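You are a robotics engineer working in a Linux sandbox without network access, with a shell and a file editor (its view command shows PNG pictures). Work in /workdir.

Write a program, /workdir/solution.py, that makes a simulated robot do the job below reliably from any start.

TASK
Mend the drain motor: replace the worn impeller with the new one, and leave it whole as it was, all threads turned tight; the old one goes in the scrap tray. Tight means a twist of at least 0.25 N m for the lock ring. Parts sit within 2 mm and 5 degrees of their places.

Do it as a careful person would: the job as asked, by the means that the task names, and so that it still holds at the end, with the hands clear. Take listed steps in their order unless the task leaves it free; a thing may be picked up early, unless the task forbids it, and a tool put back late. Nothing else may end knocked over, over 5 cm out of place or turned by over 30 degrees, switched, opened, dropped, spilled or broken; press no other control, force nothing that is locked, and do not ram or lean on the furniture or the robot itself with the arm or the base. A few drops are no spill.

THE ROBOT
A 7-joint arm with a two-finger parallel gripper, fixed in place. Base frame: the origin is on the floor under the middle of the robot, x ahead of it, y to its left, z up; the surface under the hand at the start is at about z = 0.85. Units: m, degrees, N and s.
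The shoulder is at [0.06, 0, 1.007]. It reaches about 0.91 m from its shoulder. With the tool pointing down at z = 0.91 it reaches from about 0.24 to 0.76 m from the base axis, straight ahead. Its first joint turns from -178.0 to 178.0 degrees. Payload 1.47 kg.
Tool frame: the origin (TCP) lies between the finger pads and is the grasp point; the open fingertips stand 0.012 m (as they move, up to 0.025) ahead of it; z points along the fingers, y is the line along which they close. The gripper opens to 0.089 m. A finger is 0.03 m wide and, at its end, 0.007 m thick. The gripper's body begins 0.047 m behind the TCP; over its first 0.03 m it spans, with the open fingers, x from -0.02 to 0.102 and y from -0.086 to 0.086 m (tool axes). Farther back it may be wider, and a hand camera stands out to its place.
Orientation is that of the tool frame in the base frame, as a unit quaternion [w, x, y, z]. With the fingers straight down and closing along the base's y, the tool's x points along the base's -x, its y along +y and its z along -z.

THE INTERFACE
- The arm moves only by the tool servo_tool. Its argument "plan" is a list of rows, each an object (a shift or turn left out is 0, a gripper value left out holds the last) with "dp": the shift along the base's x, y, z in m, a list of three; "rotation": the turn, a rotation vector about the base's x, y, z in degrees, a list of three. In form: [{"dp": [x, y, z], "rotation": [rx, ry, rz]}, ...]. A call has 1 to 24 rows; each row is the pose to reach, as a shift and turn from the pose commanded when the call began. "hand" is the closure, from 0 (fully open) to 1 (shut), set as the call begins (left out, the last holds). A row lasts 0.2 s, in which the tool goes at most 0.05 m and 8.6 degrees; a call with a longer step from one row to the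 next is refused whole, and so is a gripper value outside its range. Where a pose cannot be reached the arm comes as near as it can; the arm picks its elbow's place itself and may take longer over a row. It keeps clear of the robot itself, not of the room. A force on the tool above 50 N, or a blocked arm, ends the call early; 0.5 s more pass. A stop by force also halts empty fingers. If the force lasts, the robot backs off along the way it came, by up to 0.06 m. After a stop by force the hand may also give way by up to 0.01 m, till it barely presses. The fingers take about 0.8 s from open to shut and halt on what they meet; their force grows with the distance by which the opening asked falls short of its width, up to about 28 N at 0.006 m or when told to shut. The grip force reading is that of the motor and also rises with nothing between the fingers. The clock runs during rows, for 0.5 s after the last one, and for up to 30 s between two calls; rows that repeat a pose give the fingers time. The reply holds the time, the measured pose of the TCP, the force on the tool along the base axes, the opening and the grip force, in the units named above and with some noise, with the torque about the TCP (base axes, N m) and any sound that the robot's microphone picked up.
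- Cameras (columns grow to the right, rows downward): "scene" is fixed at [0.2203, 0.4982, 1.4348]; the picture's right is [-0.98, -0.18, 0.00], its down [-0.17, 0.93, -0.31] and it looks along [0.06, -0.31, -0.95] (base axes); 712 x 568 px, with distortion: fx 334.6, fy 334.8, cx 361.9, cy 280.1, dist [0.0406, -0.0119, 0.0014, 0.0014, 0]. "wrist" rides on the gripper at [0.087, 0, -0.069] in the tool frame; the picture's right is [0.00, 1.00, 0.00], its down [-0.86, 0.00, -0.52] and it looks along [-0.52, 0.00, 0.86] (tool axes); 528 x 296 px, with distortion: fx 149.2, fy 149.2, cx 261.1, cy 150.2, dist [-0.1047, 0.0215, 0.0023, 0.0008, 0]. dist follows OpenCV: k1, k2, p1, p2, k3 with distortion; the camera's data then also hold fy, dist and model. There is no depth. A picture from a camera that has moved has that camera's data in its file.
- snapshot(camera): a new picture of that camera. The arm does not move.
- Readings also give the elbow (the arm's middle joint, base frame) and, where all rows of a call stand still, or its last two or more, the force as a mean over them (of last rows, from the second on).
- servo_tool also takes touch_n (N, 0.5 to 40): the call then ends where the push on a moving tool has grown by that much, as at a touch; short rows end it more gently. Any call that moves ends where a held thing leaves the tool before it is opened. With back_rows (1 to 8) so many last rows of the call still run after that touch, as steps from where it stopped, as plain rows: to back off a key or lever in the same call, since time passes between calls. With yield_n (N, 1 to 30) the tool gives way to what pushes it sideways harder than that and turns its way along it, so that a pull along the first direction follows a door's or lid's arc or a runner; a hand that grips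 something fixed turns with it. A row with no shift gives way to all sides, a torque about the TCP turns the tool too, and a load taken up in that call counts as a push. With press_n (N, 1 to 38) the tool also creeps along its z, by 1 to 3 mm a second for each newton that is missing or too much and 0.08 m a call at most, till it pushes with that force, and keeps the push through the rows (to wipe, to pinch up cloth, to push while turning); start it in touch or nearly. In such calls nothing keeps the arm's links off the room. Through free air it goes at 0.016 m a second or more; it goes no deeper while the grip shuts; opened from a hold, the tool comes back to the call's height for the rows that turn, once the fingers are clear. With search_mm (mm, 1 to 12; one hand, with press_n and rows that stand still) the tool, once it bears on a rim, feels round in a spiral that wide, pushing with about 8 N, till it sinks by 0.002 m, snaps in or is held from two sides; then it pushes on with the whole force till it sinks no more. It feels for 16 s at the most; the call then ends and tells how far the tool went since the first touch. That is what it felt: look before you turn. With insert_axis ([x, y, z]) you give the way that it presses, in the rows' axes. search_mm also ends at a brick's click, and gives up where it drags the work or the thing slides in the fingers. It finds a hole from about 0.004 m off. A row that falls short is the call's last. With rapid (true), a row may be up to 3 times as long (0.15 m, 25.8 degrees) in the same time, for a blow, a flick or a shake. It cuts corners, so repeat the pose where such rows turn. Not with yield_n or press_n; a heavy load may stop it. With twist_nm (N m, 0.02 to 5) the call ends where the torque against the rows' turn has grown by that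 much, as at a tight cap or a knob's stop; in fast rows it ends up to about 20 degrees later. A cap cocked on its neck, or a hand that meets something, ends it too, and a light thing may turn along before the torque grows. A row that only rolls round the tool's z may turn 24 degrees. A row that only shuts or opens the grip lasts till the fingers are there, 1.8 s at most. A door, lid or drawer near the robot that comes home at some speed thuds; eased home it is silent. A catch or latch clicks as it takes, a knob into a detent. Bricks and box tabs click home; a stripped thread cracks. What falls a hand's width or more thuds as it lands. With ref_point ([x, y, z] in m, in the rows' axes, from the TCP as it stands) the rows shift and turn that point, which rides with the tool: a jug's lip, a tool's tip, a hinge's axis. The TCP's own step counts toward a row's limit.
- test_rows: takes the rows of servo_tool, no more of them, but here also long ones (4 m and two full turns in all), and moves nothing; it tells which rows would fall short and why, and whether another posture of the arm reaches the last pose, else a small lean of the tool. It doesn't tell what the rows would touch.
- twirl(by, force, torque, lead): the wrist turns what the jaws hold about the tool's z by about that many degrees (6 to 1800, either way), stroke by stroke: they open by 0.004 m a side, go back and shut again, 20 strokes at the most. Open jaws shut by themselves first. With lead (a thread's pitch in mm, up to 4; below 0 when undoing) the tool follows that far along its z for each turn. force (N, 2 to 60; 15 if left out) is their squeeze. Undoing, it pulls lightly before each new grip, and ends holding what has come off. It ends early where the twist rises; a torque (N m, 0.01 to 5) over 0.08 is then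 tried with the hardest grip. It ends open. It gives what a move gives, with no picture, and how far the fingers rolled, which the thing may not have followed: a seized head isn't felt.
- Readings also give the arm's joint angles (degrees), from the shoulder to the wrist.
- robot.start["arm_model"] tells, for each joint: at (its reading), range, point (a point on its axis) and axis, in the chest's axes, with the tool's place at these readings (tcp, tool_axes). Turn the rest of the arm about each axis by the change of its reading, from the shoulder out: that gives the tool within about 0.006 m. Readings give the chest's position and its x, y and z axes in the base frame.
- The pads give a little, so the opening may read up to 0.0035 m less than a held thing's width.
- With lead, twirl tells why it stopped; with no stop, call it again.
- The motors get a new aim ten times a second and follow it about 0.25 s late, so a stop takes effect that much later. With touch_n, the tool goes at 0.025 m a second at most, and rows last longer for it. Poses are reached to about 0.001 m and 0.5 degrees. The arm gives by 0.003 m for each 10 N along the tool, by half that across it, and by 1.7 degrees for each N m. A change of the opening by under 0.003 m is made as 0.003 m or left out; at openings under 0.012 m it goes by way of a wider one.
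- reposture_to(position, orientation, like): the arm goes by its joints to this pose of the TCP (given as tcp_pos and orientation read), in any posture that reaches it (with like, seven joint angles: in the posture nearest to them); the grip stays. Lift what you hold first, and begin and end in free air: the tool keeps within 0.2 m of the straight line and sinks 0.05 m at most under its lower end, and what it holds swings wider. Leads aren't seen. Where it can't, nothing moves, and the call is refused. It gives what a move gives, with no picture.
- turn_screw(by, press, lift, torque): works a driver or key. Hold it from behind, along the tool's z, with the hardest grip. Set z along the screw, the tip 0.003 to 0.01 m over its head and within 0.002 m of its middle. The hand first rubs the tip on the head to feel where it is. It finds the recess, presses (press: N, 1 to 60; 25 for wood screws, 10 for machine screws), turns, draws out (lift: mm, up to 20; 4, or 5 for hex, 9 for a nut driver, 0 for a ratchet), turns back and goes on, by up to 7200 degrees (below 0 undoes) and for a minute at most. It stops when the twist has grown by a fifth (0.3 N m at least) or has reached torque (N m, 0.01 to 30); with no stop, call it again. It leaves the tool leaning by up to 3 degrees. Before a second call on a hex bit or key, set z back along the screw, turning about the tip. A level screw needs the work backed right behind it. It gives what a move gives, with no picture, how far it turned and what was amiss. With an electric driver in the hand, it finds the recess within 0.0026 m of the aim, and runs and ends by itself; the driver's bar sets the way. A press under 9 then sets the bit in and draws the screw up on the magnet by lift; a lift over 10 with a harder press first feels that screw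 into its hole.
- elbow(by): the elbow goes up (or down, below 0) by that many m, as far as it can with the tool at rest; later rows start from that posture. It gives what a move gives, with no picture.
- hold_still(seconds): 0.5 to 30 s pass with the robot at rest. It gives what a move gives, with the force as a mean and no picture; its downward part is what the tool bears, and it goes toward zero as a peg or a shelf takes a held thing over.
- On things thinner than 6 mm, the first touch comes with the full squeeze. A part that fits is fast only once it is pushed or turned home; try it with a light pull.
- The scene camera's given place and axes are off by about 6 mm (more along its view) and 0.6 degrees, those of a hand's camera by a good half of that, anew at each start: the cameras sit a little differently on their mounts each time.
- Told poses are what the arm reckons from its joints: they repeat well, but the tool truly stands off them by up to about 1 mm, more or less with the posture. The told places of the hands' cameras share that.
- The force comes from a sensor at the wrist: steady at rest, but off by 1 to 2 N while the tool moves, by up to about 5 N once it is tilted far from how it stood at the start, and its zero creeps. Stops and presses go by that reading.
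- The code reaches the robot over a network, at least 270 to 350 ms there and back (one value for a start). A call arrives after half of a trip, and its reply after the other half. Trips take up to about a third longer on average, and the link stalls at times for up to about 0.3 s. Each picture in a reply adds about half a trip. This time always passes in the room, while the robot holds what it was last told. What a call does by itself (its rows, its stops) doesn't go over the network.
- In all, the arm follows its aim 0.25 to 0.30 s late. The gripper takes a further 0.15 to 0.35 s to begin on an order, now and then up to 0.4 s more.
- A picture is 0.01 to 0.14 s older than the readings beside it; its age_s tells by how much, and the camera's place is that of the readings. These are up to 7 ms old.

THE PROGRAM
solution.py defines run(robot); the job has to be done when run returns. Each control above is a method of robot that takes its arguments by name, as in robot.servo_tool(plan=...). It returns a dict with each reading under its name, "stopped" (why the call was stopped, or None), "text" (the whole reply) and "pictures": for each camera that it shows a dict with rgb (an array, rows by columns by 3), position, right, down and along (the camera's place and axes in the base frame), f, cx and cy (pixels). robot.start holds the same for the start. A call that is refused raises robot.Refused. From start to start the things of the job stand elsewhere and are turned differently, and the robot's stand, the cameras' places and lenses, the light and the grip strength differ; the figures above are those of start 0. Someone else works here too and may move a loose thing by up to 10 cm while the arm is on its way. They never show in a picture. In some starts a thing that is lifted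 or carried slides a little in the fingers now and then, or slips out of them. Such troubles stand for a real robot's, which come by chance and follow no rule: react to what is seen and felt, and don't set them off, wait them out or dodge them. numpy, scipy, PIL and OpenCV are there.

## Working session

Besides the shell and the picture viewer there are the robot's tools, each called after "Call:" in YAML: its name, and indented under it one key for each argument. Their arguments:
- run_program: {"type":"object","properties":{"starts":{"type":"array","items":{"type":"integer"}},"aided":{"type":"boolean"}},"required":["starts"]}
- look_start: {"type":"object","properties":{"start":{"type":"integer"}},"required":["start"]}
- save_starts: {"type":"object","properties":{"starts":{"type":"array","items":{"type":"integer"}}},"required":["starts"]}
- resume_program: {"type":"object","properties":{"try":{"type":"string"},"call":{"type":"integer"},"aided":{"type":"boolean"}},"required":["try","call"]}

Start 0 reads:
time: 0.0
tcp_pos: [0.3524, 0.3003, 1.1171]
orientation: [0.0, 0.0, 1.0, 0.0]
force: [0.0, 0.0, 0.0]
ft_torque: [0.0, 0.0, 0.0]
gripper_width: 0.0888
grasp_force: 0.1
joint angles: [44.2, -10.8, 1.4, 103.9, 0.2, 86.9, -134.5]
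elbow: [0.0571, -0.001, 1.3052]
chest position: [0.0001, 0.0, 1.0069]
chest axes: [[1.0, 0.0004, 0.0], [-0.0004, 1.0, 0.0], [0.0, 0.0, 1.0]]
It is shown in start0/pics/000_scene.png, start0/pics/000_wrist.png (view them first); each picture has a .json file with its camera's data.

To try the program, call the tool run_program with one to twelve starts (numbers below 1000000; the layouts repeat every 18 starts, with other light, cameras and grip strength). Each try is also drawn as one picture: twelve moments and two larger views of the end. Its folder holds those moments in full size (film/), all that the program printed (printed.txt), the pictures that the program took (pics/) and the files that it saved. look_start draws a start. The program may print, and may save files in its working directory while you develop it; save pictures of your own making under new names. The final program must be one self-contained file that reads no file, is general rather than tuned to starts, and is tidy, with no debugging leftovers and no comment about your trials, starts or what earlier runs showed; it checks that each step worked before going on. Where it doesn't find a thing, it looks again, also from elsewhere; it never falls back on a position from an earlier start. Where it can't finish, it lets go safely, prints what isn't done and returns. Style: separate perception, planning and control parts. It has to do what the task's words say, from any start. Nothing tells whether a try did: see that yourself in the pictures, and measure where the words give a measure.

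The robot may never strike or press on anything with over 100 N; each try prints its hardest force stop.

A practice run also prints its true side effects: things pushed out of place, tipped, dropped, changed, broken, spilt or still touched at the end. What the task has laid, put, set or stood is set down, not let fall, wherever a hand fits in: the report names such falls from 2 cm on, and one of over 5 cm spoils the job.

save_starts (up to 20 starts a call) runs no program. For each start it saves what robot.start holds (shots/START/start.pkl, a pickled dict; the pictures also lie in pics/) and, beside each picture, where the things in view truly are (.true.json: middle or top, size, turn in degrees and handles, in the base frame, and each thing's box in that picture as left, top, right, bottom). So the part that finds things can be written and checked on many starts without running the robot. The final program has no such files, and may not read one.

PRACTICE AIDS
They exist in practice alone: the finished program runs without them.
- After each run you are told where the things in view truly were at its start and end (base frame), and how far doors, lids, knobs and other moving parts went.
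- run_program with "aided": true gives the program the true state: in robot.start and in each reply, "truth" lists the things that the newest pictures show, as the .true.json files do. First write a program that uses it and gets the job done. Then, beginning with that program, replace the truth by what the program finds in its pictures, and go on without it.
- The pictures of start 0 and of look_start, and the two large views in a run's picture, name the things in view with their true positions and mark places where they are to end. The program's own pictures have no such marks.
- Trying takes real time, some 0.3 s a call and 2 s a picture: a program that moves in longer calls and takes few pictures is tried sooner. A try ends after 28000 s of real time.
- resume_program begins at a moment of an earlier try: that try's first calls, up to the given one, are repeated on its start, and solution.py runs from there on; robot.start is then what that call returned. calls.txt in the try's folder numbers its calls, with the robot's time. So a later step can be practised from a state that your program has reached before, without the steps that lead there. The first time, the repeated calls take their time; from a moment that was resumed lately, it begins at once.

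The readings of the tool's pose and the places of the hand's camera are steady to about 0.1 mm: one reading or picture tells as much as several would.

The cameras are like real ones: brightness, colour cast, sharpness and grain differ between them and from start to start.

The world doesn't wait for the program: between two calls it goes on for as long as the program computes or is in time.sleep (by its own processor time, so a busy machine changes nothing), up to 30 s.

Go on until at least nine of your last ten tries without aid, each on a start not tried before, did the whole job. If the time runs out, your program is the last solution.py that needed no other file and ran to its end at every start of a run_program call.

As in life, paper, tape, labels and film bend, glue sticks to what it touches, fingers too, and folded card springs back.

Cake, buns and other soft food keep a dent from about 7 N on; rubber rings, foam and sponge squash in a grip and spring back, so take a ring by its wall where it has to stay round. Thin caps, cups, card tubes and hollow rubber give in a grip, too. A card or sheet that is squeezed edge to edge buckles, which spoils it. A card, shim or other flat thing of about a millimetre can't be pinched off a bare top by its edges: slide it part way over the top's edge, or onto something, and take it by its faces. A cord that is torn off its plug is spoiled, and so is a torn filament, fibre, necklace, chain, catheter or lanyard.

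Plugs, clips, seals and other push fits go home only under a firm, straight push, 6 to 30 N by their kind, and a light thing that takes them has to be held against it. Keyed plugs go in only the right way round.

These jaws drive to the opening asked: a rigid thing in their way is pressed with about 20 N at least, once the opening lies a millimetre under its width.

```bash
cd /workdir; ls -laR . | head -50; cat start0/pics/*.json; nproc; free -g; python3 -c "import cv2, numpy, scipy; print(cv2.__version__, numpy.__version__, scipy.__version__)"; python3 --version
```

```text
.:
total 16
drwxr-xr-x  4 agent agent 4096 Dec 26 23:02 .
drwxr-xr-x 22 root  root  4096 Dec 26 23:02 ..
drwxr-xr-x  2 agent agent 4096 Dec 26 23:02 pics
drwxr-xr-x  3 agent agent 4096 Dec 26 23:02 start0

./pics:
total 8
drwxr-xr-x 2 agent agent 4096 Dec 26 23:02 .
drwxr-xr-x 4 agent agent 4096 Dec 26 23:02 ..

./start0:
total 12
drwxr-xr-x 3 agent agent 4096 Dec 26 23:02 .
drwxr-xr-x 4 agent agent 4096 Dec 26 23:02 ..
drwxr-xr-x 2 agent agent 4096 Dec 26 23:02 pics

./start0/pics:
total 856
drwxr-xr-x 2 agent agent   4096 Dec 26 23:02 .
drwxr-xr-x 3 agent agent   4096 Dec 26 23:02 ..
-rw-r--r-- 1 agent agent    275 Jan  1  1970 000_scene.json
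-rw-r--r-- 1 agent agent 604105 Jan  1  1970 000_scene.png
-rw-r--r-- 1 agent agent    273 Jan  1  1970 000_wrist.json
-rw-r--r-- 1 agent agent 251365 Jan  1  1970 000_wrist.png
{"position": [0.2203, 0.4982, 1.4348], "right": [-0.9839, -0.1786, 0.0], "down": [-0.1697, 0.9347, -0.3123], "along": [0.0558, -0.3072, -0.95], "f": 334.6, "cx": 361.9, "cy": 280.1, "fy": 334.8, "dist": [0.0406, -0.0119, 0.0014, 0.0014, 0], "model": "radial", "age_s": 0.049}{"position": [0.2646, 0.3014, 1.1862], "right": [-0.002, 1.0, -0.0004], "down": [0.8551, 0.0019, 0.5183], "along": [0.5183, 0.0007, -0.8551], "f": 149.2, "cx": 261.1, "cy": 150.2, "fy": 149.2, "dist": [-0.1047, 0.0215, 0.0023, 0.0008, 0], "model": "radial", "age_s": 0.019}2
               total        used        free      shared  buff/cache   available
Mem:               3           0           3           0           0           3
Swap:              0           0           0
4.12.0 2.3.5 1.16.1
Python 3.13.15
```

View /workdir/start0/pics/000_scene.png

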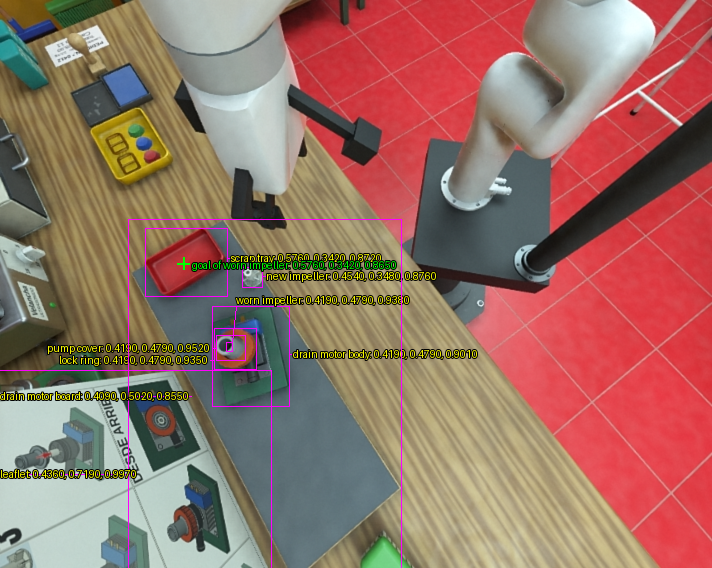

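View /workdir/start0/pics/000_wrist.png

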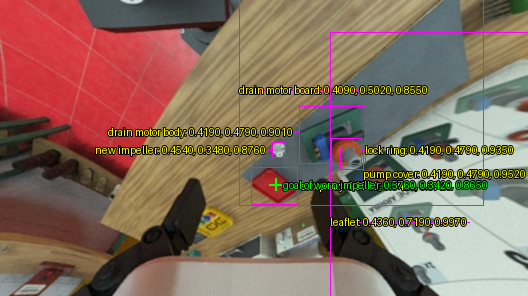

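Call:
save_starts:
  starts: [0,1,2,3,4,5,6,7,8,9,10,11,12,13,14,15,16,17]

```text
shots/0: start.pkl, pics/000_scene.true.json, pics/000_wrist.true.json
shots/1: start.pkl, pics/000_scene.true.json, pics/000_wrist.true.json
shots/2: start.pkl, pics/000_scene.true.json, pics/000_wrist.true.json
shots/3: start.pkl, pics/000_scene.true.json, pics/000_wrist.true.json
shots/4: start.pkl, pics/000_scene.true.json, pics/000_wrist.true.json
shots/5: start.pkl, pics/000_scene.true.json, pics/000_wrist.true.json
shots/6: start.pkl, pics/000_scene.true.json, pics/000_wrist.true.json
shots/7: start.pkl, pics/000_scene.true.json, pics/000_wrist.true.json
shots/8: start.pkl, pics/000_scene.true.json, pics/000_wrist.true.json
shots/9: start.pkl, pics/000_scene.true.json, pics/000_wrist.true.json
shots/10: start.pkl, pics/000_scene.true.json, pics/000_wrist.true.json
shots/11: start.pkl, pics/000_scene.true.json, pics/000_wrist.true.json
shots/12: start.pkl, pics/000_scene.true.json, pics/000_wrist.true.json
shots/13: start.pkl, pics/000_scene.true.json, pics/000_wrist.true.json
shots/14: start.pkl, pics/000_scene.true.json, pics/000_wrist.true.json
shots/15: start.pkl, pics/000_scene.true.json, pics/000_wrist.true.json
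shots/16: start.pkl, pics/000_scene.true.json, pics/000_wrist.true.json
shots/17: start.pkl, pics/000_scene.true.json, pics/000_wrist.true.json
```

```bash
cd /workdir; ls -R shots/0; cat shots/0/pics/000_scene.true.json; echo; cat shots/0/pics/000_wrist.true.json; python3 -c "
import pickle
s=pickle.load(open('shots/0/start.pkl','rb'))
for k,v in s.items():
    if k=='pictures':
        for c,p in v.items():
            print(c,{a:(b if a!='rgb' else b.shape) for a,b in p.items()})
    else: print(k,repr(v))
"
```

```text
shots/0:
pics
start.pkl

shots/0/pics:
000_scene.json
000_scene.png
000_scene.true.json
000_wrist.json
000_wrist.png
000_wrist.true.json
{"time_s": 0.0, "things": [{"name": "drain motor body", "centre": [0.419, 0.479, 0.901], "size": [0.14, 0.1, 0.08], "yaw": -62.0, "tilt": 0, "foot_top_z": [0.861, 0.941], "box": [212, 306, 289, 406]}, {"name": "new impeller", "centre": [0.454, 0.348, 0.876], "size": [0.034, 0.034, 0.031], "yaw": -135.0, "tilt": 0, "foot_top_z": [0.861, 0.892], "box": [242, 267, 262, 287]}, {"name": "pump cover", "centre": [0.419, 0.479, 0.952], "size": [0.047, 0.047, 0.043], "yaw": -62.0, "tilt": 0, "foot_top_z": [0.931, 0.974], "box": [216, 335, 245, 360]}, {"name": "lock ring", "centre": [0.419, 0.479, 0.935], "size": [0.056, 0.056, 0.017], "yaw": -62.0, "tilt": 0, "foot_top_z": [0.927, 0.944], "box": [214, 328, 256, 369]}, {"name": "worn impeller", "centre": [0.419, 0.479, 0.938], "size": [0.034, 0.034, 0.031], "yaw": -62.0, "tilt": 0, "foot_top_z": [0.923, 0.954], "box": [226, 342, 232, 351]}, {"name": "scrap", "top": [0.576, 0.342, 0.865], "size": [0.074, 0.114], "yaw": -44.0}, {"name": "drain motor board", "centre": [0.409, 0.502, 0.855], "size": [0.56, 0.19, 0.011], "yaw": -44.0, "tilt": 0, "foot_top_z": [0.85, 0.861], "box":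 [128, 219, 401, 573]}, {"name": "scrap tray", "centre": [0.576, 0.342, 0.872], "size": [0.08, 0.12, 0.022], "yaw": -44.0, "tilt": 0, "foot_top_z": [0.861, 0.883], "box": [145, 228, 227, 296]}, {"name": "leaflet", "centre": [0.436, 0.719, 0.997], "size": [0.42, 0.121, 0.295], "yaw": -45.0, "tilt": 0, "foot_top_z": [0.85, 1.145], "box": [-2, 370, 271, 574]}]}
{"time_s": 0.0, "things": [{"name": "drain motor body", "centre": [0.419, 0.479, 0.901], "size": [0.14, 0.1, 0.08], "yaw": -62.0, "tilt": 0, "foot_top_z": [0.861, 0.941], "box": [299, 106, 365, 163]}, {"name": "new impeller", "centre": [0.454, 0.348, 0.876], "size": [0.034, 0.034, 0.031], "yaw": -135.0, "tilt": 0, "foot_top_z": [0.861, 0.892], "box": [272, 142, 285, 157]}, {"name": "pump cover", "centre": [0.419, 0.479, 0.952], "size": [0.047, 0.047, 0.043], "yaw": -62.0, "tilt": 0, "foot_top_z": [0.931, 0.974], "box": [340, 147, 363, 169]}, {"name": "lock ring", "centre": [0.419, 0.479, 0.935], "size": [0.056, 0.056, 0.017], "yaw": -62.0, "tilt": 0, "foot_top_z": [0.927, 0.944], "box": [331, 138, 361, 165]}, {"name": "worn impeller", "centre": [0.419, 0.479, 0.938], "size": [0.034, 0.034, 0.031], "yaw": -62.0, "tilt": 0, "foot_top_z": [0.923, 0.954]}, {"name": "scrap", "top": [0.576, 0.342, 0.865], "size": [0.074, 0.114], "yaw": -44.0}, {"name": "drain motor board", "centre": [0.409, 0.502, 0.855], "size": [0.56, 0.19, 0.011], "yaw": -44.0, "tilt": 0, "foot_top_z": [0.85, 0.861], "box": [239, -19, 483, 205]}, {"name": "scrap tray", "centre": [0.576, 0.342, 0.872], "size": [0.08, 0.12, 0.022], "yaw": -44.0, "tilt": 0, "foot_top_z": [0.861, 0.883], "box": [251, 167, 297, 204]}, {"name": "leaflet", "centre": [0.436, 0.719, 0.997], "size": [0.42, 0.121, 0.295], "yaw": -45.0, "tilt": 0, "foot_top_z": [0.85, 1.145], "box":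 [330, 32, 779, 413]}]}stopped None
text 'time: 0.0\ntcp_pos: [0.3524, 0.3003, 1.1171]\norientation: [0.0, 0.0, 1.0, 0.0]\nforce: [0.0, 0.0, 0.0]\nft_torque: [0.0, 0.0, 0.0]\ngripper_width: 0.0888\ngrasp_force: 0.1\njoint angles: [44.2, -10.8, 1.4, 103.9, 0.2, 86.9, -134.5]\nelbow: [0.0571, -0.001, 1.3052]\nchest position: [0.0001, 0.0, 1.0069]\nchest axes: [[1.0, 0.0004, 0.0], [-0.0004, 1.0, 0.0], [0.0, 0.0, 1.0]]'
time 0.0
tcp_pos [0.3524, 0.3003, 1.1171]
orientation [0.0, 0.0, 1.0, 0.0]
force [0.0, 0.0, 0.0]
ft_torque [0.0, 0.0, 0.0]
gripper_width 0.0888
grasp_force 0.1
joint angles [44.2, -10.8, 1.4, 103.9, 0.2, 86.9, -134.5]
elbow [0.0571, -0.001, 1.3052]
chest position [0.0001, 0.0, 1.0069]
chest axes [[1.0, 0.0004, 0.0], [-0.0004, 1.0, 0.0], [0.0, 0.0, 1.0]]
scene {'position': array([0.2203, 0.4982, 1.4348]), 'right': array([-0.9839, -0.1786,  0.    ]), 'down': array([-0.1697,  0.9347, -0.3123]), 'along': array([ 0.0558, -0.3072, -0.95  ]), 'f': 334.6, 'cx': 361.9, 'cy': 280.1, 'fy': 334.8, 'dist': array([ 0.0406, -0.0119,  0.0014,  0.0014,  0.    ]), 'model': 'radial', 'age_s': 0.049, 'rgb': (568, 712, 3)}
wrist {'position': array([0.2646, 0.3014, 1.1862]), 'right': array([-2.e-03,  1.e+00, -4.e-04]), 'down': array([0.8551, 0.0019, 0.5183]), 'along': array([ 5.183e-01,  7.000e-04, -8.551e-01]), 'f': 149.2, 'cx': 261.1, 'cy': 150.2, 'fy': 149.2, 'dist': array([-0.1047,  0.0215,  0.0023,  0.0008,  0.    ]), 'model': 'radial', 'age_s': 0.019, 'rgb': (296, 528, 3)}
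arm_model {'at': [44.19, -10.81, 1.38, 103.87, 0.24, 86.89, -134.47], 'range': [[-175.0, 175.0], [-116.0, 118.0], [-175.0, 175.0], [-3.0, 181.0], [-175.0, 175.0], [-95.0, 178.0], [-175.0, 175.0]], 'point': [[0.06, 0.0, 0.0], [0.06, 0.0, 0.0], [0.0206, -0.0383, 0.2878], [0.0567, -0.0015, 0.2976], [0.2989, 0.2458, 0.3567], [0.2989, 0.2458, 0.3567], [0.3522, 0.3001, 0.2598]], 'axis': [[0.0, 0.0, 1.0], [-0.6971, 0.717, 0.0], [-0.1344, -0.1307, 0.9823], [-0.7138, 0.7003, -0.0045], [0.6995, 0.7126, -0.0534], [-0.7137, 0.7005, -0.0003], [0.0007, 0.0004, -1.0]], 'slides': [False, False, False, False, False, False, False], 'tcp': [0.3523, 0.3002, 0.11], 'tool_axes': [[-1.0, -0.0001, -0.0007], [-0.0001, 1.0, 0.0004], [0.0007, 0.0004, -1.0]]}
```

```bash
cd /workdir; mkdir -p tmp; cat > tmp/ov.py <<'E'
import pickle, json, numpy as np, cv2
ims=[]
for i in range(18):
    s=pickle.load(open(f'shots/{i}/start.pkl','rb'))
    t=json.load(open(f'shots/{i}/pics/000_scene.true.json'))
    print(i, s['tcp_pos'], s['orientation'], s['joint angles'], s['chest position'], s['pictures']['scene']['position'], s['pictures']['scene']['f'], s['pictures']['scene']['rgb'].shape, s['pictures']['wrist']['f'], s['pictures']['wrist']['rgb'].shape)
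    for th in t['things']:
        print('    ',th['name'],th.get('centre',th.get('top')),th['size'],th['yaw'],th.get('foot_top_z'))
    ims.append(cv2.resize(s['pictures']['scene']['rgb'][...,::-1],(712,568)))
for k in range(3):
    cv2.imwrite(f'tmp/ov{k}.png',np.vstack([np.hstack(ims[k*6:k*6+3]),np.hstack(ims[k*6+3:k*6+6])]))
E
python3 tmp/ov.py
```

```text
0 [0.3524, 0.3003, 1.1171] [0.0, 0.0, 1.0, 0.0] [44.2, -10.8, 1.4, 103.9, 0.2, 86.9, -134.5] [0.0001, 0.0, 1.0069] [0.2203 0.4982 1.4348] 334.6 (568, 712, 3) 149.2 (296, 528, 3)
     drain motor body [0.419, 0.479, 0.901] [0.14, 0.1, 0.08] -62.0 [0.861, 0.941]
     new impeller [0.454, 0.348, 0.876] [0.034, 0.034, 0.031] -135.0 [0.861, 0.892]
     pump cover [0.419, 0.479, 0.952] [0.047, 0.047, 0.043] -62.0 [0.931, 0.974]
     lock ring [0.419, 0.479, 0.935] [0.056, 0.056, 0.017] -62.0 [0.927, 0.944]
     worn impeller [0.419, 0.479, 0.938] [0.034, 0.034, 0.031] -62.0 [0.923, 0.954]
     scrap [0.576, 0.342, 0.865] [0.074, 0.114] -44.0 None
     drain motor board [0.409, 0.502, 0.855] [0.56, 0.19, 0.011] -44.0 [0.85, 0.861]
     scrap tray [0.576, 0.342, 0.872] [0.08, 0.12, 0.022] -44.0 [0.861, 0.883]
     leaflet [0.436, 0.719, 0.997] [0.42, 0.121, 0.295] -45.0 [0.85, 1.145]
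1 [0.4479, -0.119, 1.1885] [0.0, -0.002, 1.0, 0.001] [-114.0, -38.7, 58.3, 87.7, 34.9, 111.1, 131.5] [-0.0, 0.0001, 1.0072] [ 0.0517 -0.4958  1.4366] 303.5 (568, 712, 3) 149.2 (296, 528, 3)
     drain motor body [0.423, 0.233, 0.901] [0.14, 0.1, 0.08] -44.0 [0.861, 0.941]
     new impeller [0.357, 0.333, 0.876] [0.034, 0.034, 0.031] 161.0 [0.861, 0.892]
     pump cover [0.423, 0.233, 0.952] [0.047, 0.047, 0.043] -44.0 [0.931, 0.974]
     lock ring [0.423, 0.233, 0.935] [0.056, 0.056, 0.017] -44.0 [0.927, 0.944]
     scrap [0.573, 0.124, 0.865] [0.074, 0.114] -45.0 None
     scrap tray [0.573, 0.124, 0.872] [0.08, 0.12, 0.022] -45.0 [0.861, 0.883]
     button blank [0.735, -0.085, 0.859] [0.03, 0.029, 0.011] -45.0 [0.854, 0.865]
2 [0.3703, 0.0319, 1.2197] [0.0, 0.0, 1.0, 0.0] [92.9, -46.4, -39.7, 94.6, -32.3, 120.0, -134.4] [-0.0, -0.0, 1.007] [0.2224 0.497  1.436 ] 255.2 (568, 712, 3) 149.2 (296, 528, 3)
     drain motor body [0.28, 0.425, 0.901] [0.14, 0.1, 0.08] -31.0 [0.861, 0.941]
     new impeller [0.303, 0.26, 0.872] [0.034, 0.034, 0.031] -83.0 [0.847, 0.897]
     pump cover [0.28, 0.425, 0.952] [0.047, 0.047, 0.043] -31.0 [0.931, 0.974]
     lock ring [0.28, 0.425, 0.935] [0.056, 0.056, 0.017] -31.0 [0.927, 0.944]
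     worn impeller [0.28, 0.425, 0.938] [0.034, 0.034, 0.031] -31.0 [0.923, 0.954]
     scrap [0.523, 0.284, 0.865] [0.074, 0.114] 174.0 None
3 [0.0915, 0.3952, 1.1528] [0.0, 0.0, 1.0, 0.0] [85.3, -13.5, 0.1, 100.4, 0.0, 93.1, -94.6] [0.0001, -0.0, 1.007] [0.398  0.4981 1.4352] 310.6 (568, 712, 3) 149.2 (296, 528, 3)
     drain motor body [0.347, 0.47, 0.901] [0.14, 0.1, 0.08] -48.0 [0.861, 0.941]
     new impeller [0.266, 0.388, 0.876] [0.034, 0.034, 0.031] 3.0 [0.861, 0.892]
     pump cover [0.347, 0.47, 0.952] [0.047, 0.047, 0.043] -48.0 [0.931, 0.974]
     lock ring [0.347, 0.47, 0.935] [0.056, 0.056, 0.017] -48.0 [0.927, 0.944]
     worn impeller [0.347, 0.47, 0.938] [0.034, 0.034, 0.031] -48.0 [0.923, 0.954]
     scrap [0.514, 0.271, 0.865] [0.074, 0.114] -45.0 None
     laundry brush [0.056, 0.665, 0.871] [0.12, 0.05, 0.042] -35.0 [0.85, 0.892]
     drain motor board [0.35, 0.435, 0.855] [0.56, 0.19, 0.011] -45.0 [0.85, 0.861]
     leaflet [0.365, 0.648, 0.997] [0.42, 0.121, 0.295] -45.0 [0.85, 1.145]
4 [0.3236, 0.3313, 1.1526] [0.0, -0.001, 1.0, 0.0] [50.0, -8.5, 1.3, 95.5, 0.2, 92.9, -128.8] [0.0001, -0.0001, 1.0072] [ 0.0499 -0.6449  1.4375] 340.3 (568, 712, 3) 149.2 (296, 528, 3)
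     drain motor body [0.4, 0.369, 0.901] [0.14, 0.1, 0.08] -53.0 [0.861, 0.941]
     new impeller [0.512, 0.133, 0.876] [0.034, 0.034, 0.031] -90.0 [0.861, 0.892]
     pump cover [0.4, 0.369, 0.952] [0.047, 0.047, 0.043] -53.0 [0.931, 0.974]
     lock ring [0.4, 0.369, 0.935] [0.056, 0.056, 0.017] -53.0 [0.927, 0.944]
     scrap [0.612, 0.258, 0.865] [0.074, 0.114] -39.0 None
     leaflet [0.471, 0.542, 0.997] [0.42, 0.121, 0.295] -45.0 [0.85, 1.145]
     drain motor board [0.443, 0.326, 0.855] [0.56, 0.19, 0.011] -43.0 [0.85, 0.861]
     laundry brush [0.162, 0.559, 0.871] [0.12, 0.05, 0.042] -35.0 [0.85, 0.892]
     scrap tray [0.612, 0.258, 0.872] [0.08, 0.12, 0.022] -39.0 [0.861, 0.883]Traceback (most recent call last):
  File "/workdir/tmp/ov.py", line 8, in <module>
    print('    ',th['name'],th.get('centre',th.get('top')),th['size'],th['yaw'],th.get('foot_top_z'))
                                                           ~~^^^^^^^^
KeyError: 'size'
```

View /workdir/tmp/ov0.png

```text
The path /workdir/tmp/ov0.png does not exist. Please provide a valid path.
```

```bash
cd /workdir; cat > tmp/ov.py <<'E'
import pickle, json, numpy as np, cv2
ims=[]
for i in range(18):
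    s=pickle.load(open(f'shots/{i}/start.pkl','rb'))
    T={}
    for c in ('scene','wrist'):
        t=json.load(open(f'shots/{i}/pics/000_{c}.true.json'))
        for th in t['things']:
            T.setdefault(th['name'],th).setdefault('seen',[]).append(c[0])
    print(i, s['tcp_pos'], s['joint angles'], s['pictures']['scene']['position'], s['pictures']['scene']['f'], s['pictures']['wrist']['f'])
    for n in ['drain motor body','new impeller','scrap tray','scrap','drain motor board','leaflet']:
        th=T.get(n)
        if n=='scrap' and 'scrap tray' in T: continue
        if th: print('    ',th['name'],th.get('centre',th.get('top')),th.get('yaw'),th.get('tilt'),''.join(th['seen']),end=';')
    print('\n     other:',[n for n in T if n not in ['drain motor body','new impeller','scrap tray','scrap','drain motor board','leaflet','pump cover','lock ring','worn impeller']])
    ims.append(cv2.resize(s['pictures']['scene']['rgb'][...,::-1],(640,510)))
for k in range(3):
    cv2.imwrite(f'tmp/ov{k}.png',np.vstack([np.hstack(ims[k*6:k*6+3]),np.hstack(ims[k*6+3:k*6+6])]))
E
python3 tmp/ov.py
```

```text
0 [0.3524, 0.3003, 1.1171] [44.2, -10.8, 1.4, 103.9, 0.2, 86.9, -134.5] [0.2203 0.4982 1.4348] 334.6 149.2
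     drain motor body [0.419, 0.479, 0.901] -62.0 0 sw;     new impeller [0.454, 0.348, 0.876] -135.0 0 sw;     scrap tray [0.576, 0.342, 0.872] -44.0 0 sw;     drain motor board [0.409, 0.502, 0.855] -44.0 0 sw;     leaflet [0.436, 0.719, 0.997] -45.0 0 sw;
     other: []
1 [0.4479, -0.119, 1.1885] [-114.0, -38.7, 58.3, 87.7, 34.9, 111.1, 131.5] [ 0.0517 -0.4958  1.4366] 303.5 149.2
     drain motor body [0.423, 0.233, 0.901] -44.0 0 sw;     new impeller [0.357, 0.333, 0.876] 161.0 0 sw;     scrap tray [0.573, 0.124, 0.872] -45.0 0 sw;
     other: ['button blank']
2 [0.3703, 0.0319, 1.2197] [92.9, -46.4, -39.7, 94.6, -32.3, 120.0, -134.4] [0.2224 0.497  1.436 ] 255.2 149.2
     drain motor body [0.28, 0.425, 0.901] -31.0 0 sw;     new impeller [0.303, 0.26, 0.872] -83.0 30 sw;     scrap [0.523, 0.284, 0.865] 174.0 None sw;
     other: []
3 [0.0915, 0.3952, 1.1528] [85.3, -13.5, 0.1, 100.4, 0.0, 93.1, -94.6] [0.398  0.4981 1.4352] 310.6 149.2
     drain motor body [0.347, 0.47, 0.901] -48.0 0 sw;     new impeller [0.266, 0.388, 0.876] 3.0 0 sw;     scrap [0.514, 0.271, 0.865] -45.0 None sw;     drain motor board [0.35, 0.435, 0.855] -45.0 0 sw;     leaflet [0.365, 0.648, 0.997] -45.0 0 sw;
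     other: ['laundry brush']
4 [0.3236, 0.3313, 1.1526] [50.0, -8.5, 1.3, 95.5, 0.2, 92.9, -128.8] [ 0.0499 -0.6449  1.4375] 340.3 149.2
     drain motor body [0.4, 0.369, 0.901] -53.0 0 sw;     new impeller [0.512, 0.133, 0.876] -90.0 0 sw;     scrap tray [0.612, 0.258, 0.872] -39.0 0 sw;     drain motor board [0.443, 0.326, 0.855] -43.0 0 sw;     leaflet [0.471, 0.542, 0.997] -45.0 0 sw;
     other: ['laundry brush', 'button press lever', 'press ram']
5 [0.391, 0.0057, 1.1661] [86.3, -50.1, -43.1, 104.8, -34.4, 112.1, -139.3] [0.0535 0.6474 1.4366] 307.0 149.2
     drain motor body [0.381, 0.421, 0.901] -35.0 0 sw;     new impeller [0.433, 0.296, 0.876] -89.0 0 sw;     scrap tray [0.505, 0.193, 0.872] -100.0 0 sw;
     other: ['button blank']
6 [0.2511, 0.4069, 1.1538] [63.5, -3.2, 1.2, 89.7, 0.1, 93.4, -115.2] [0.4004 0.647  1.4354] 349.5 149.2
     drain motor body [0.381, 0.378, 0.901] -66.0 0 sw;     new impeller [0.472, 0.286, 0.876] 59.0 0 sw;     scrap tray [0.534, 0.23, 0.872] -47.0 0 sw;     drain motor board [0.374, 0.398, 0.855] -47.0 0 sw;     leaflet [0.436, 0.648, 0.997] -45.0 0 sw;
     other: ['laundry brush', 'sealer arm', 'sealer heat dial']
7 [0.1419, 0.3651, 1.2118] [76.7, -13.5, 0.5, 90.2, 0.1, 103.3, -102.8] [0.399  0.4978 1.595 ] 350.8 149.2
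     drain motor body [0.319, 0.45, 0.901] -35.0 0 sw;     new impeller [0.367, 0.27, 0.876] -3.0 0 sw;     scrap [0.48, 0.217, 0.865] 144.0 None sw;     drain motor board [0.358, 0.386, 0.855] -46.0 0 sw;     leaflet [0.4, 0.613, 0.997] -45.0 0 sw;
     other: ['laundry brush']
8 [0.324, 0.1791, 1.191] [58.1, -26.7, -15.7, 103.8, -7.1, 102.0, -137.5] [ 0.0528 -0.6456  1.4377] 367.4 149.2
     drain motor body [0.411, 0.403, 0.901] -50.0 0 sw;     new impeller [0.554, 0.355, 0.876] 15.0 0 sw;     scrap tray [0.561, 0.253, 0.872] -46.0 0 sw;     drain motor board [0.401, 0.422, 0.855] -46.0 0 sw;
     other: []
9 [0.3855, 0.1037, 1.1898] [87.0, -35.3, -41.6, 99.5, -23.6, 107.0, -136.2] [0.0531 0.4973 1.4362] 301.9 149.2
     drain motor body [0.324, 0.372, 0.901] -59.0 0 sw;     new impeller [0.289, 0.496, 0.876] -131.0 0 sw;     scrap tray [0.479, 0.236, 0.872] -45.0 0 sw;
     other: ['button press lever', 'button blank', 'belt buckle']
10 [0.1271, 0.3343, 1.1406] [78.3, -24.5, 0.3, 112.0, 0.1, 92.5, -101.5] [0.4006 0.6462 1.5959] 271.0 149.2
     drain motor body [0.306, 0.512, 0.901] -48.0 0 sw;     new impeller [0.373, 0.338, 0.876] -41.0 0 sw;     scrap [0.536, 0.303, 0.865] -46.0 None sw;     drain motor board [0.374, 0.468, 0.855] -46.0 0 sw;
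     other: []
11 [0.2034, 0.3347, 1.209] [66.6, -15.6, 0.1, 92.6, 0.0, 103.0, -113.3] [ 0.2232 -0.6455  1.4386] 294.2 149.2
     drain motor body [0.405, 0.413, 0.901] -41.0 0 sw;     new impeller [0.537, 0.318, 0.876] 73.0 0 sw;     scrap [0.489, 0.207, 0.865] 171.0 None sw;     drain motor board [0.456, 0.329, 0.855] -45.0 0 sw;     leaflet [0.471, 0.542, 0.997] -45.0 0 sw;
     other: ['laundry brush']
12 [0.459, -0.0648, 1.2007] [-109.7, -40.2, 57.8, 84.5, 36.8, 114.4, 138.1] [0.0519 0.6455 1.5972] 317.4 149.2
     drain motor body [0.504, 0.315, 0.901] -50.0 0 sw;     new impeller [0.514, 0.166, 0.876] 19.0 0 sw;     scrap [0.634, 0.198, 0.865] 169.0 None sw;
     other: []
13 [0.3346, 0.3132, 1.1867] [48.4, -7.4, 0.3, 88.5, 0.0, 99.0, -131.2] [ 0.0541 -0.4959  1.4402] 301.3 149.2
     drain motor body [0.457, 0.458, 0.901] -67.0 0 sw;     new impeller [0.633, 0.357, 0.876] 107.0 0 sw;     scrap [0.65, 0.267, 0.865] -45.0 None sw;     drain motor board [0.487, 0.433, 0.855] -45.0 0 sw;     leaflet [0.507, 0.648, 0.997] -45.0 0 sw;
     other: []
14 [0.2975, 0.1188, 1.193] [62.3, -37.9, -19.0, 109.2, -12.0, 106.8, -136.5] [0.0541 0.6476 1.4371] 290.0 149.2
     drain motor body [0.323, 0.345, 0.901] -37.0 0 sw;     new impeller [0.471, 0.277, 0.876] -120.0 0 sw;     scrap tray [0.511, 0.188, 0.872] 133.0 0 sw;     drain motor board [0.338, 0.355, 0.855] -46.0 0 sw;
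     other: []
15 [0.3454, 0.111, 1.2227] [71.3, -31.0, -29.1, 96.9, -15.5, 110.1, -139.7] [0.0533 0.6485 1.5958] 275.8 149.2
     drain motor body [0.468, 0.459, 0.901] -37.0 0 sw;     new impeller [0.423, 0.35, 0.871] -35.0 27 sw;     scrap [0.655, 0.271, 0.865] -45.0 None sw;
     other: []
16 [0.2018, 0.3328, 1.2162] [65.2, -15.4, 1.3, 91.0, 0.4, 104.3, -113.5] [0.3997 0.6462 1.4359] 296.4 149.2
     drain motor body [0.399, 0.344, 0.901] -49.0 0 sw;     new impeller [0.526, 0.219, 0.876] 27.0 0 sw;     scrap [0.612, 0.156, 0.865] -41.0 None sw;     drain motor board [0.436, 0.307, 0.855] -41.0 0 sw;
     other: ['laundry brush']
17 [0.3757, 0.11, 1.1334] [67.5, -33.5, -32.3, 113.9, -17.3, 94.9, -141.7] [0.0499 0.6453 1.4368] 306.8 149.2
     drain motor body [0.369, 0.35, 0.901] -49.0 0 sw;     new impeller [0.455, 0.277, 0.876] 70.0 0 sw;     scrap tray [0.487, 0.168, 0.872] 49.0 0 sw;     drain motor board [0.35, 0.364, 0.855] -45.0 0 sw;
     other: ['button press lever', 'button blank', 'press ram', 'belt buckle']
```

View /workdir/tmp/ov0.png

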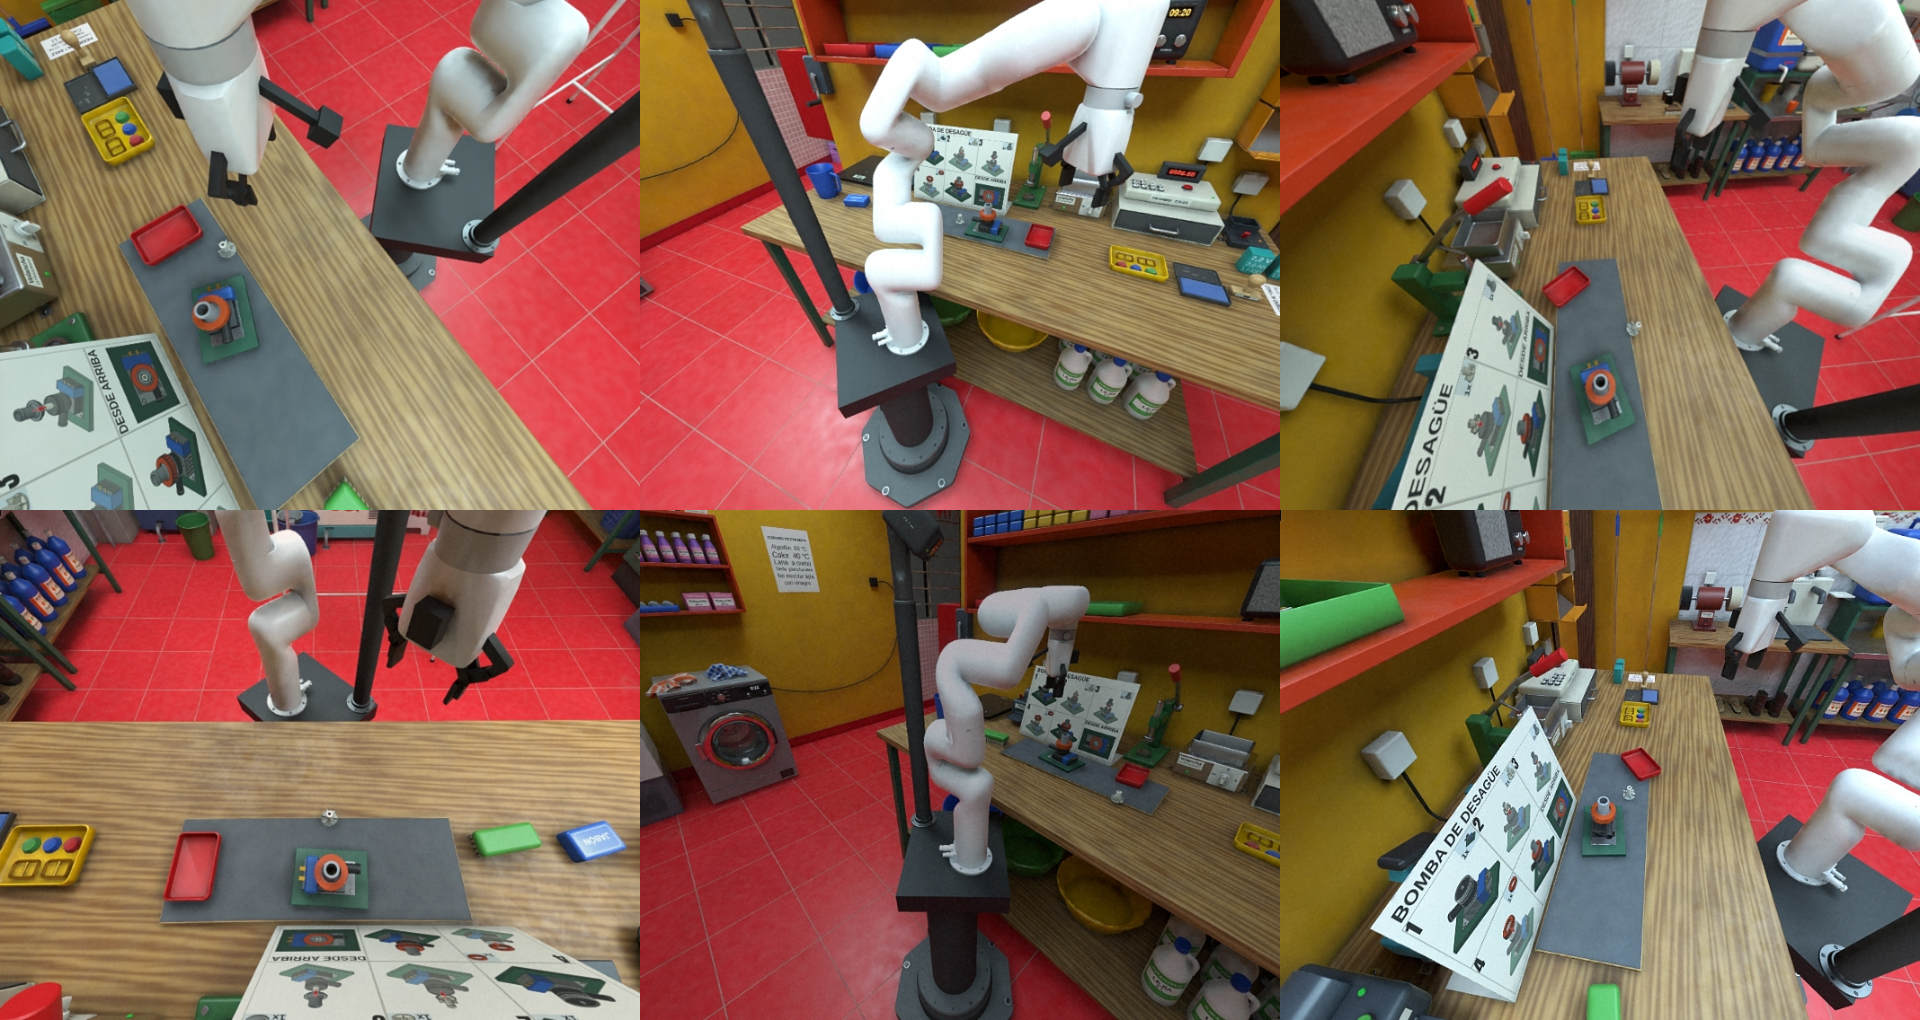

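View /workdir/tmp/ov1.png

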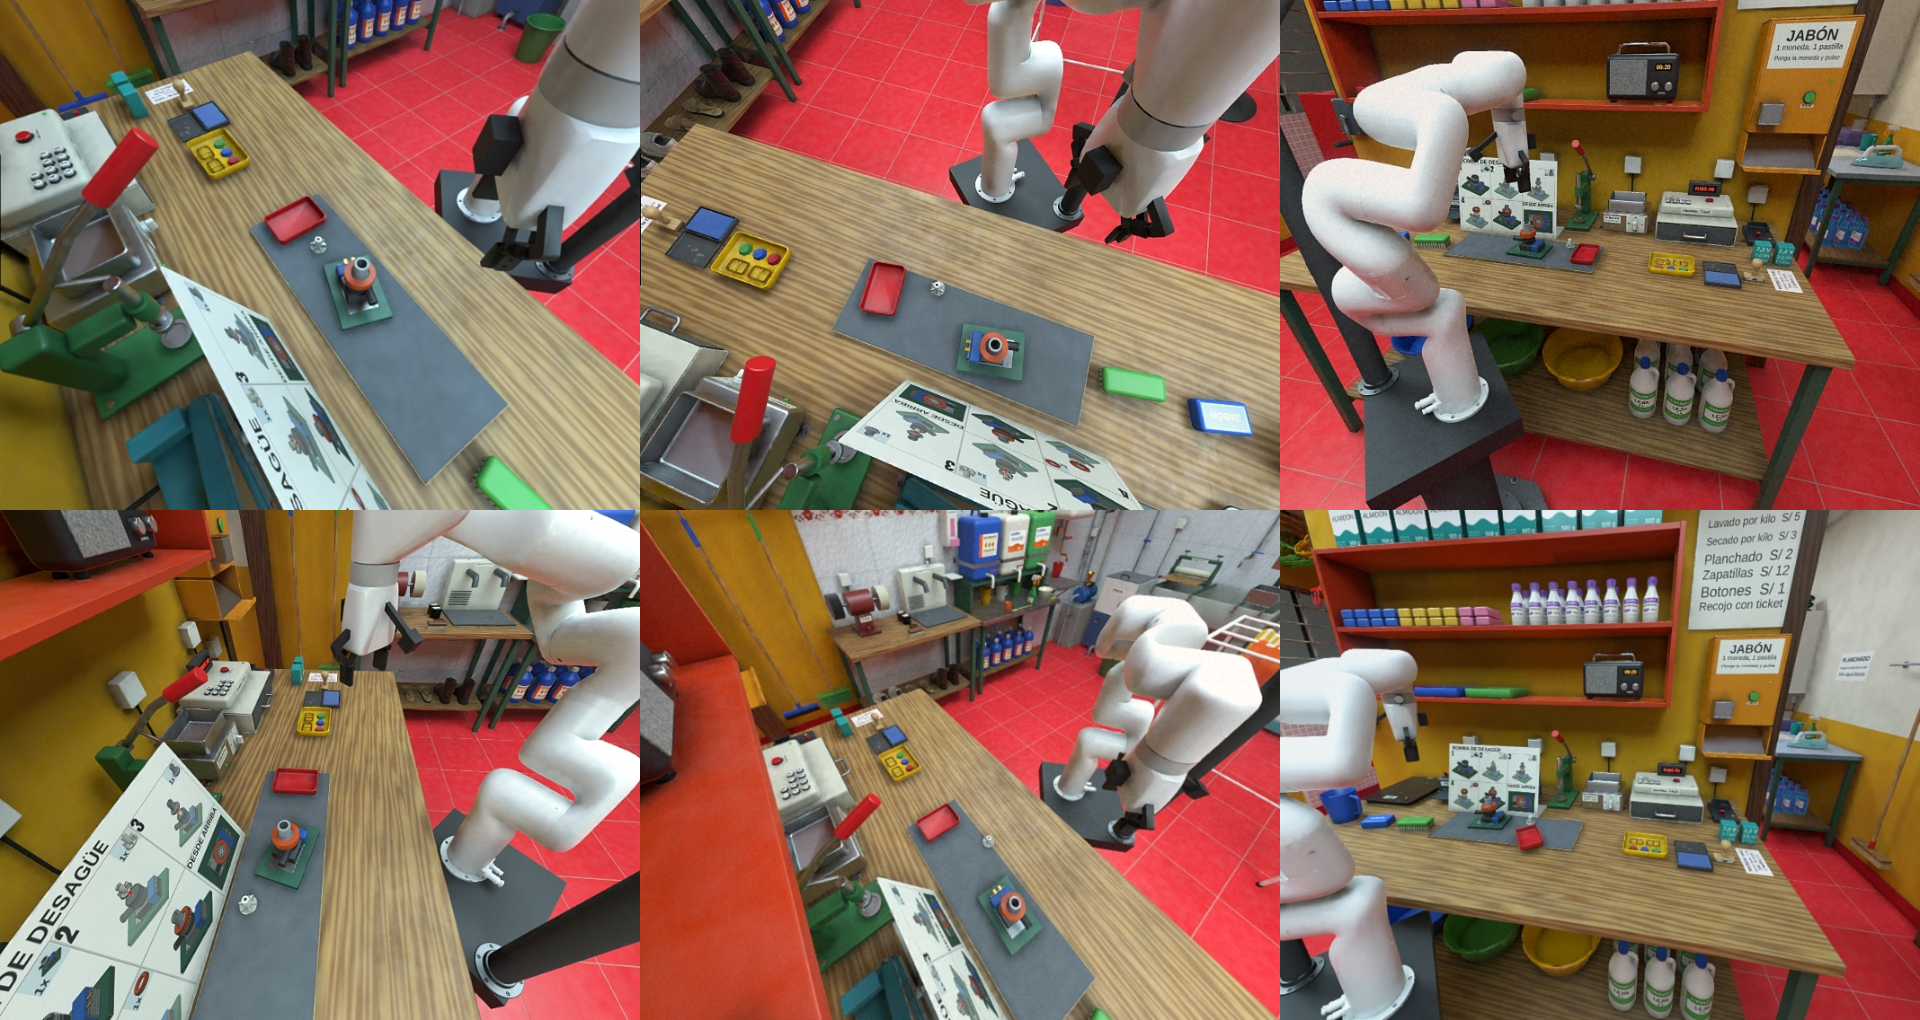

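View /workdir/tmp/ov2.png

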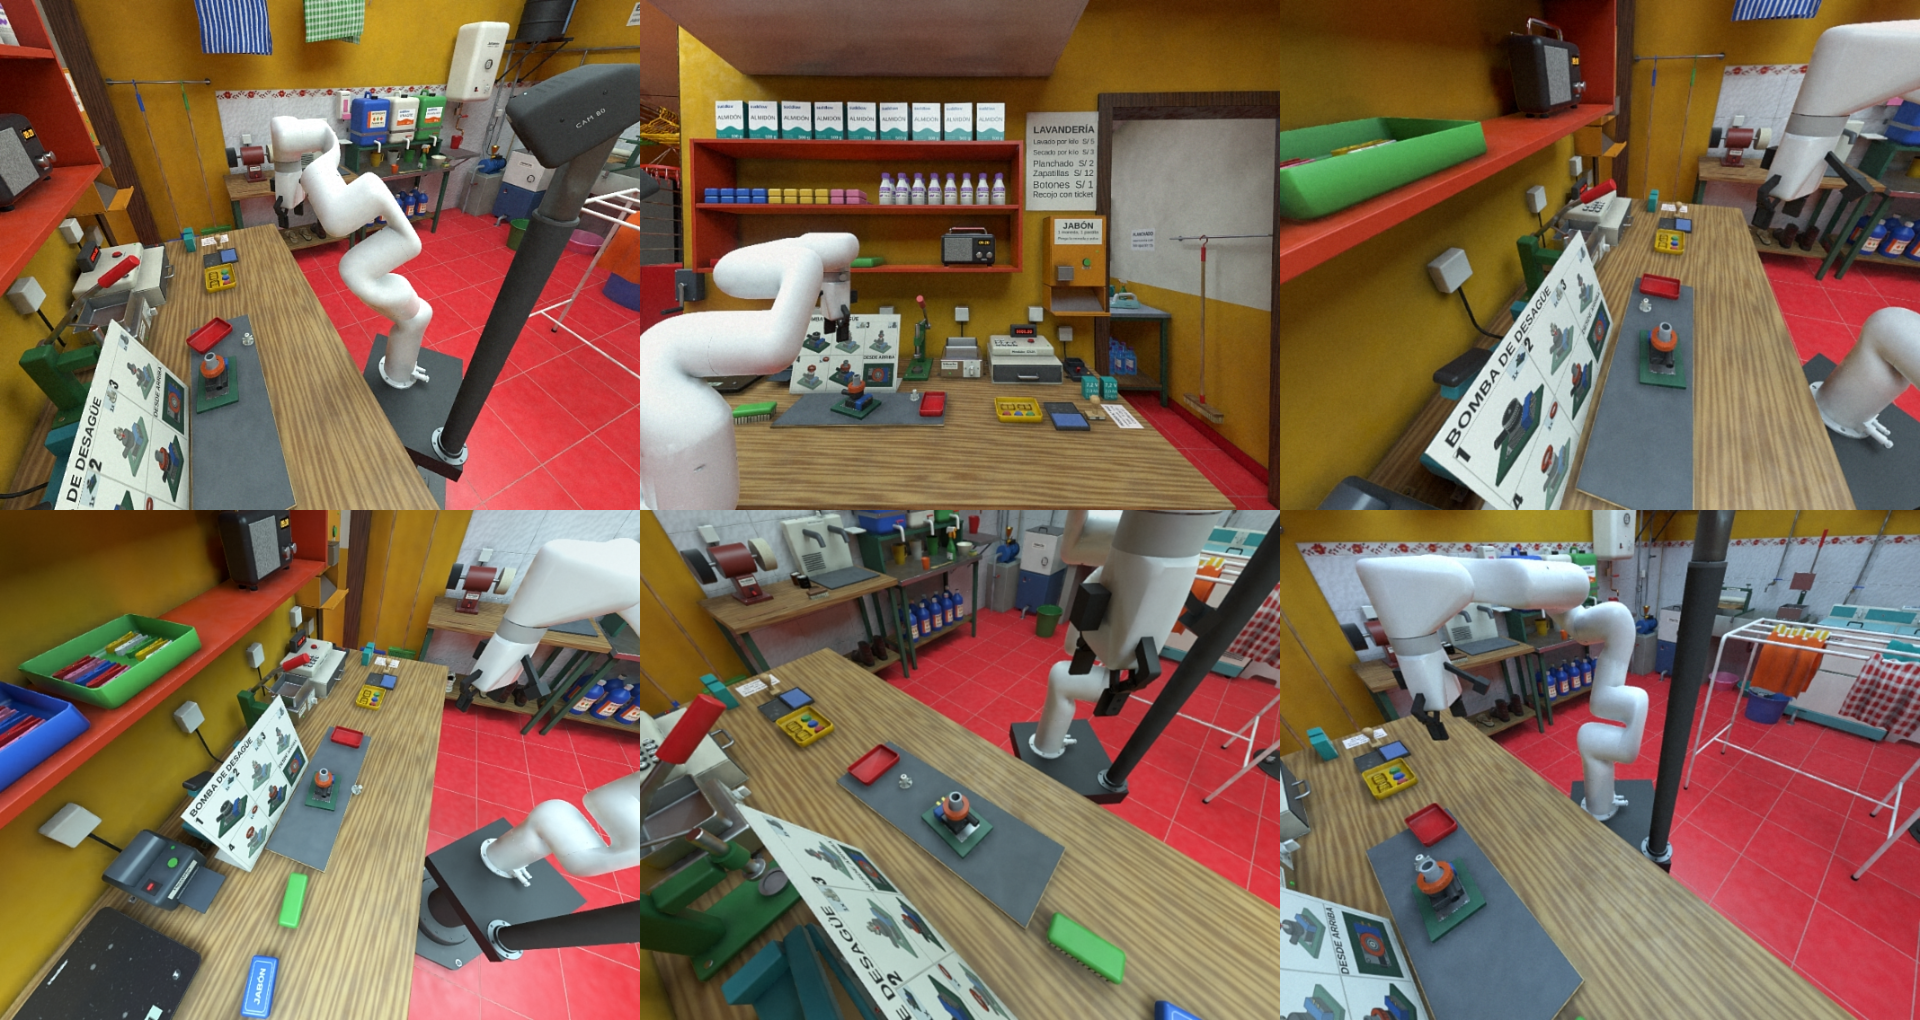

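```bash
cd /workdir; cat > tmp/crop.py <<'E'
import pickle, json, numpy as np, cv2
def proj(p,P):
    d=np.asarray(P,float)-p['position']
    x=d@p['right']; y=d@p['down']; z=d@p['along']
    x=x/z;y=y/z
    k1,k2,p1,p2,k3=p['dist']
    r2=x*x+y*y; g=1+k1*r2+k2*r2*r2+k3*r2**3
    return np.stack([p['f']*(x*g+2*p1*x*y+p2*(r2+2*x*x))+p['cx'],p['fy']*(y*g+p1*(r2+2*y*y)+2*p2*x*y)+p['cy']],-1)
if __name__=='__main__':
  ims=[];ims2=[]
  for i in [0,2,3,5,6,7,9,14,16,17,1,4]:
    s=pickle.load(open(f'shots/{i}/start.pkl','rb'))
    t={x['name']:x for x in json.load(open(f'shots/{i}/pics/000_scene.true.json'))['things']}
    p=s['pictures']['scene']
    u=proj(p,t['drain motor body']['centre'])
    ims.append(cv2.resize(cv2.getRectSubPix(p['rgb'][...,::-1].copy(),(100,100),tuple(map(float,u))),(450,450),interpolation=cv2.INTER_CUBIC))
  cv2.imwrite('tmp/a.png',np.vstack([np.hstack(ims[k*4:k*4+4]) for k in range(3)]))
E
python3 tmp/crop.py
```

```text
(no output)
```

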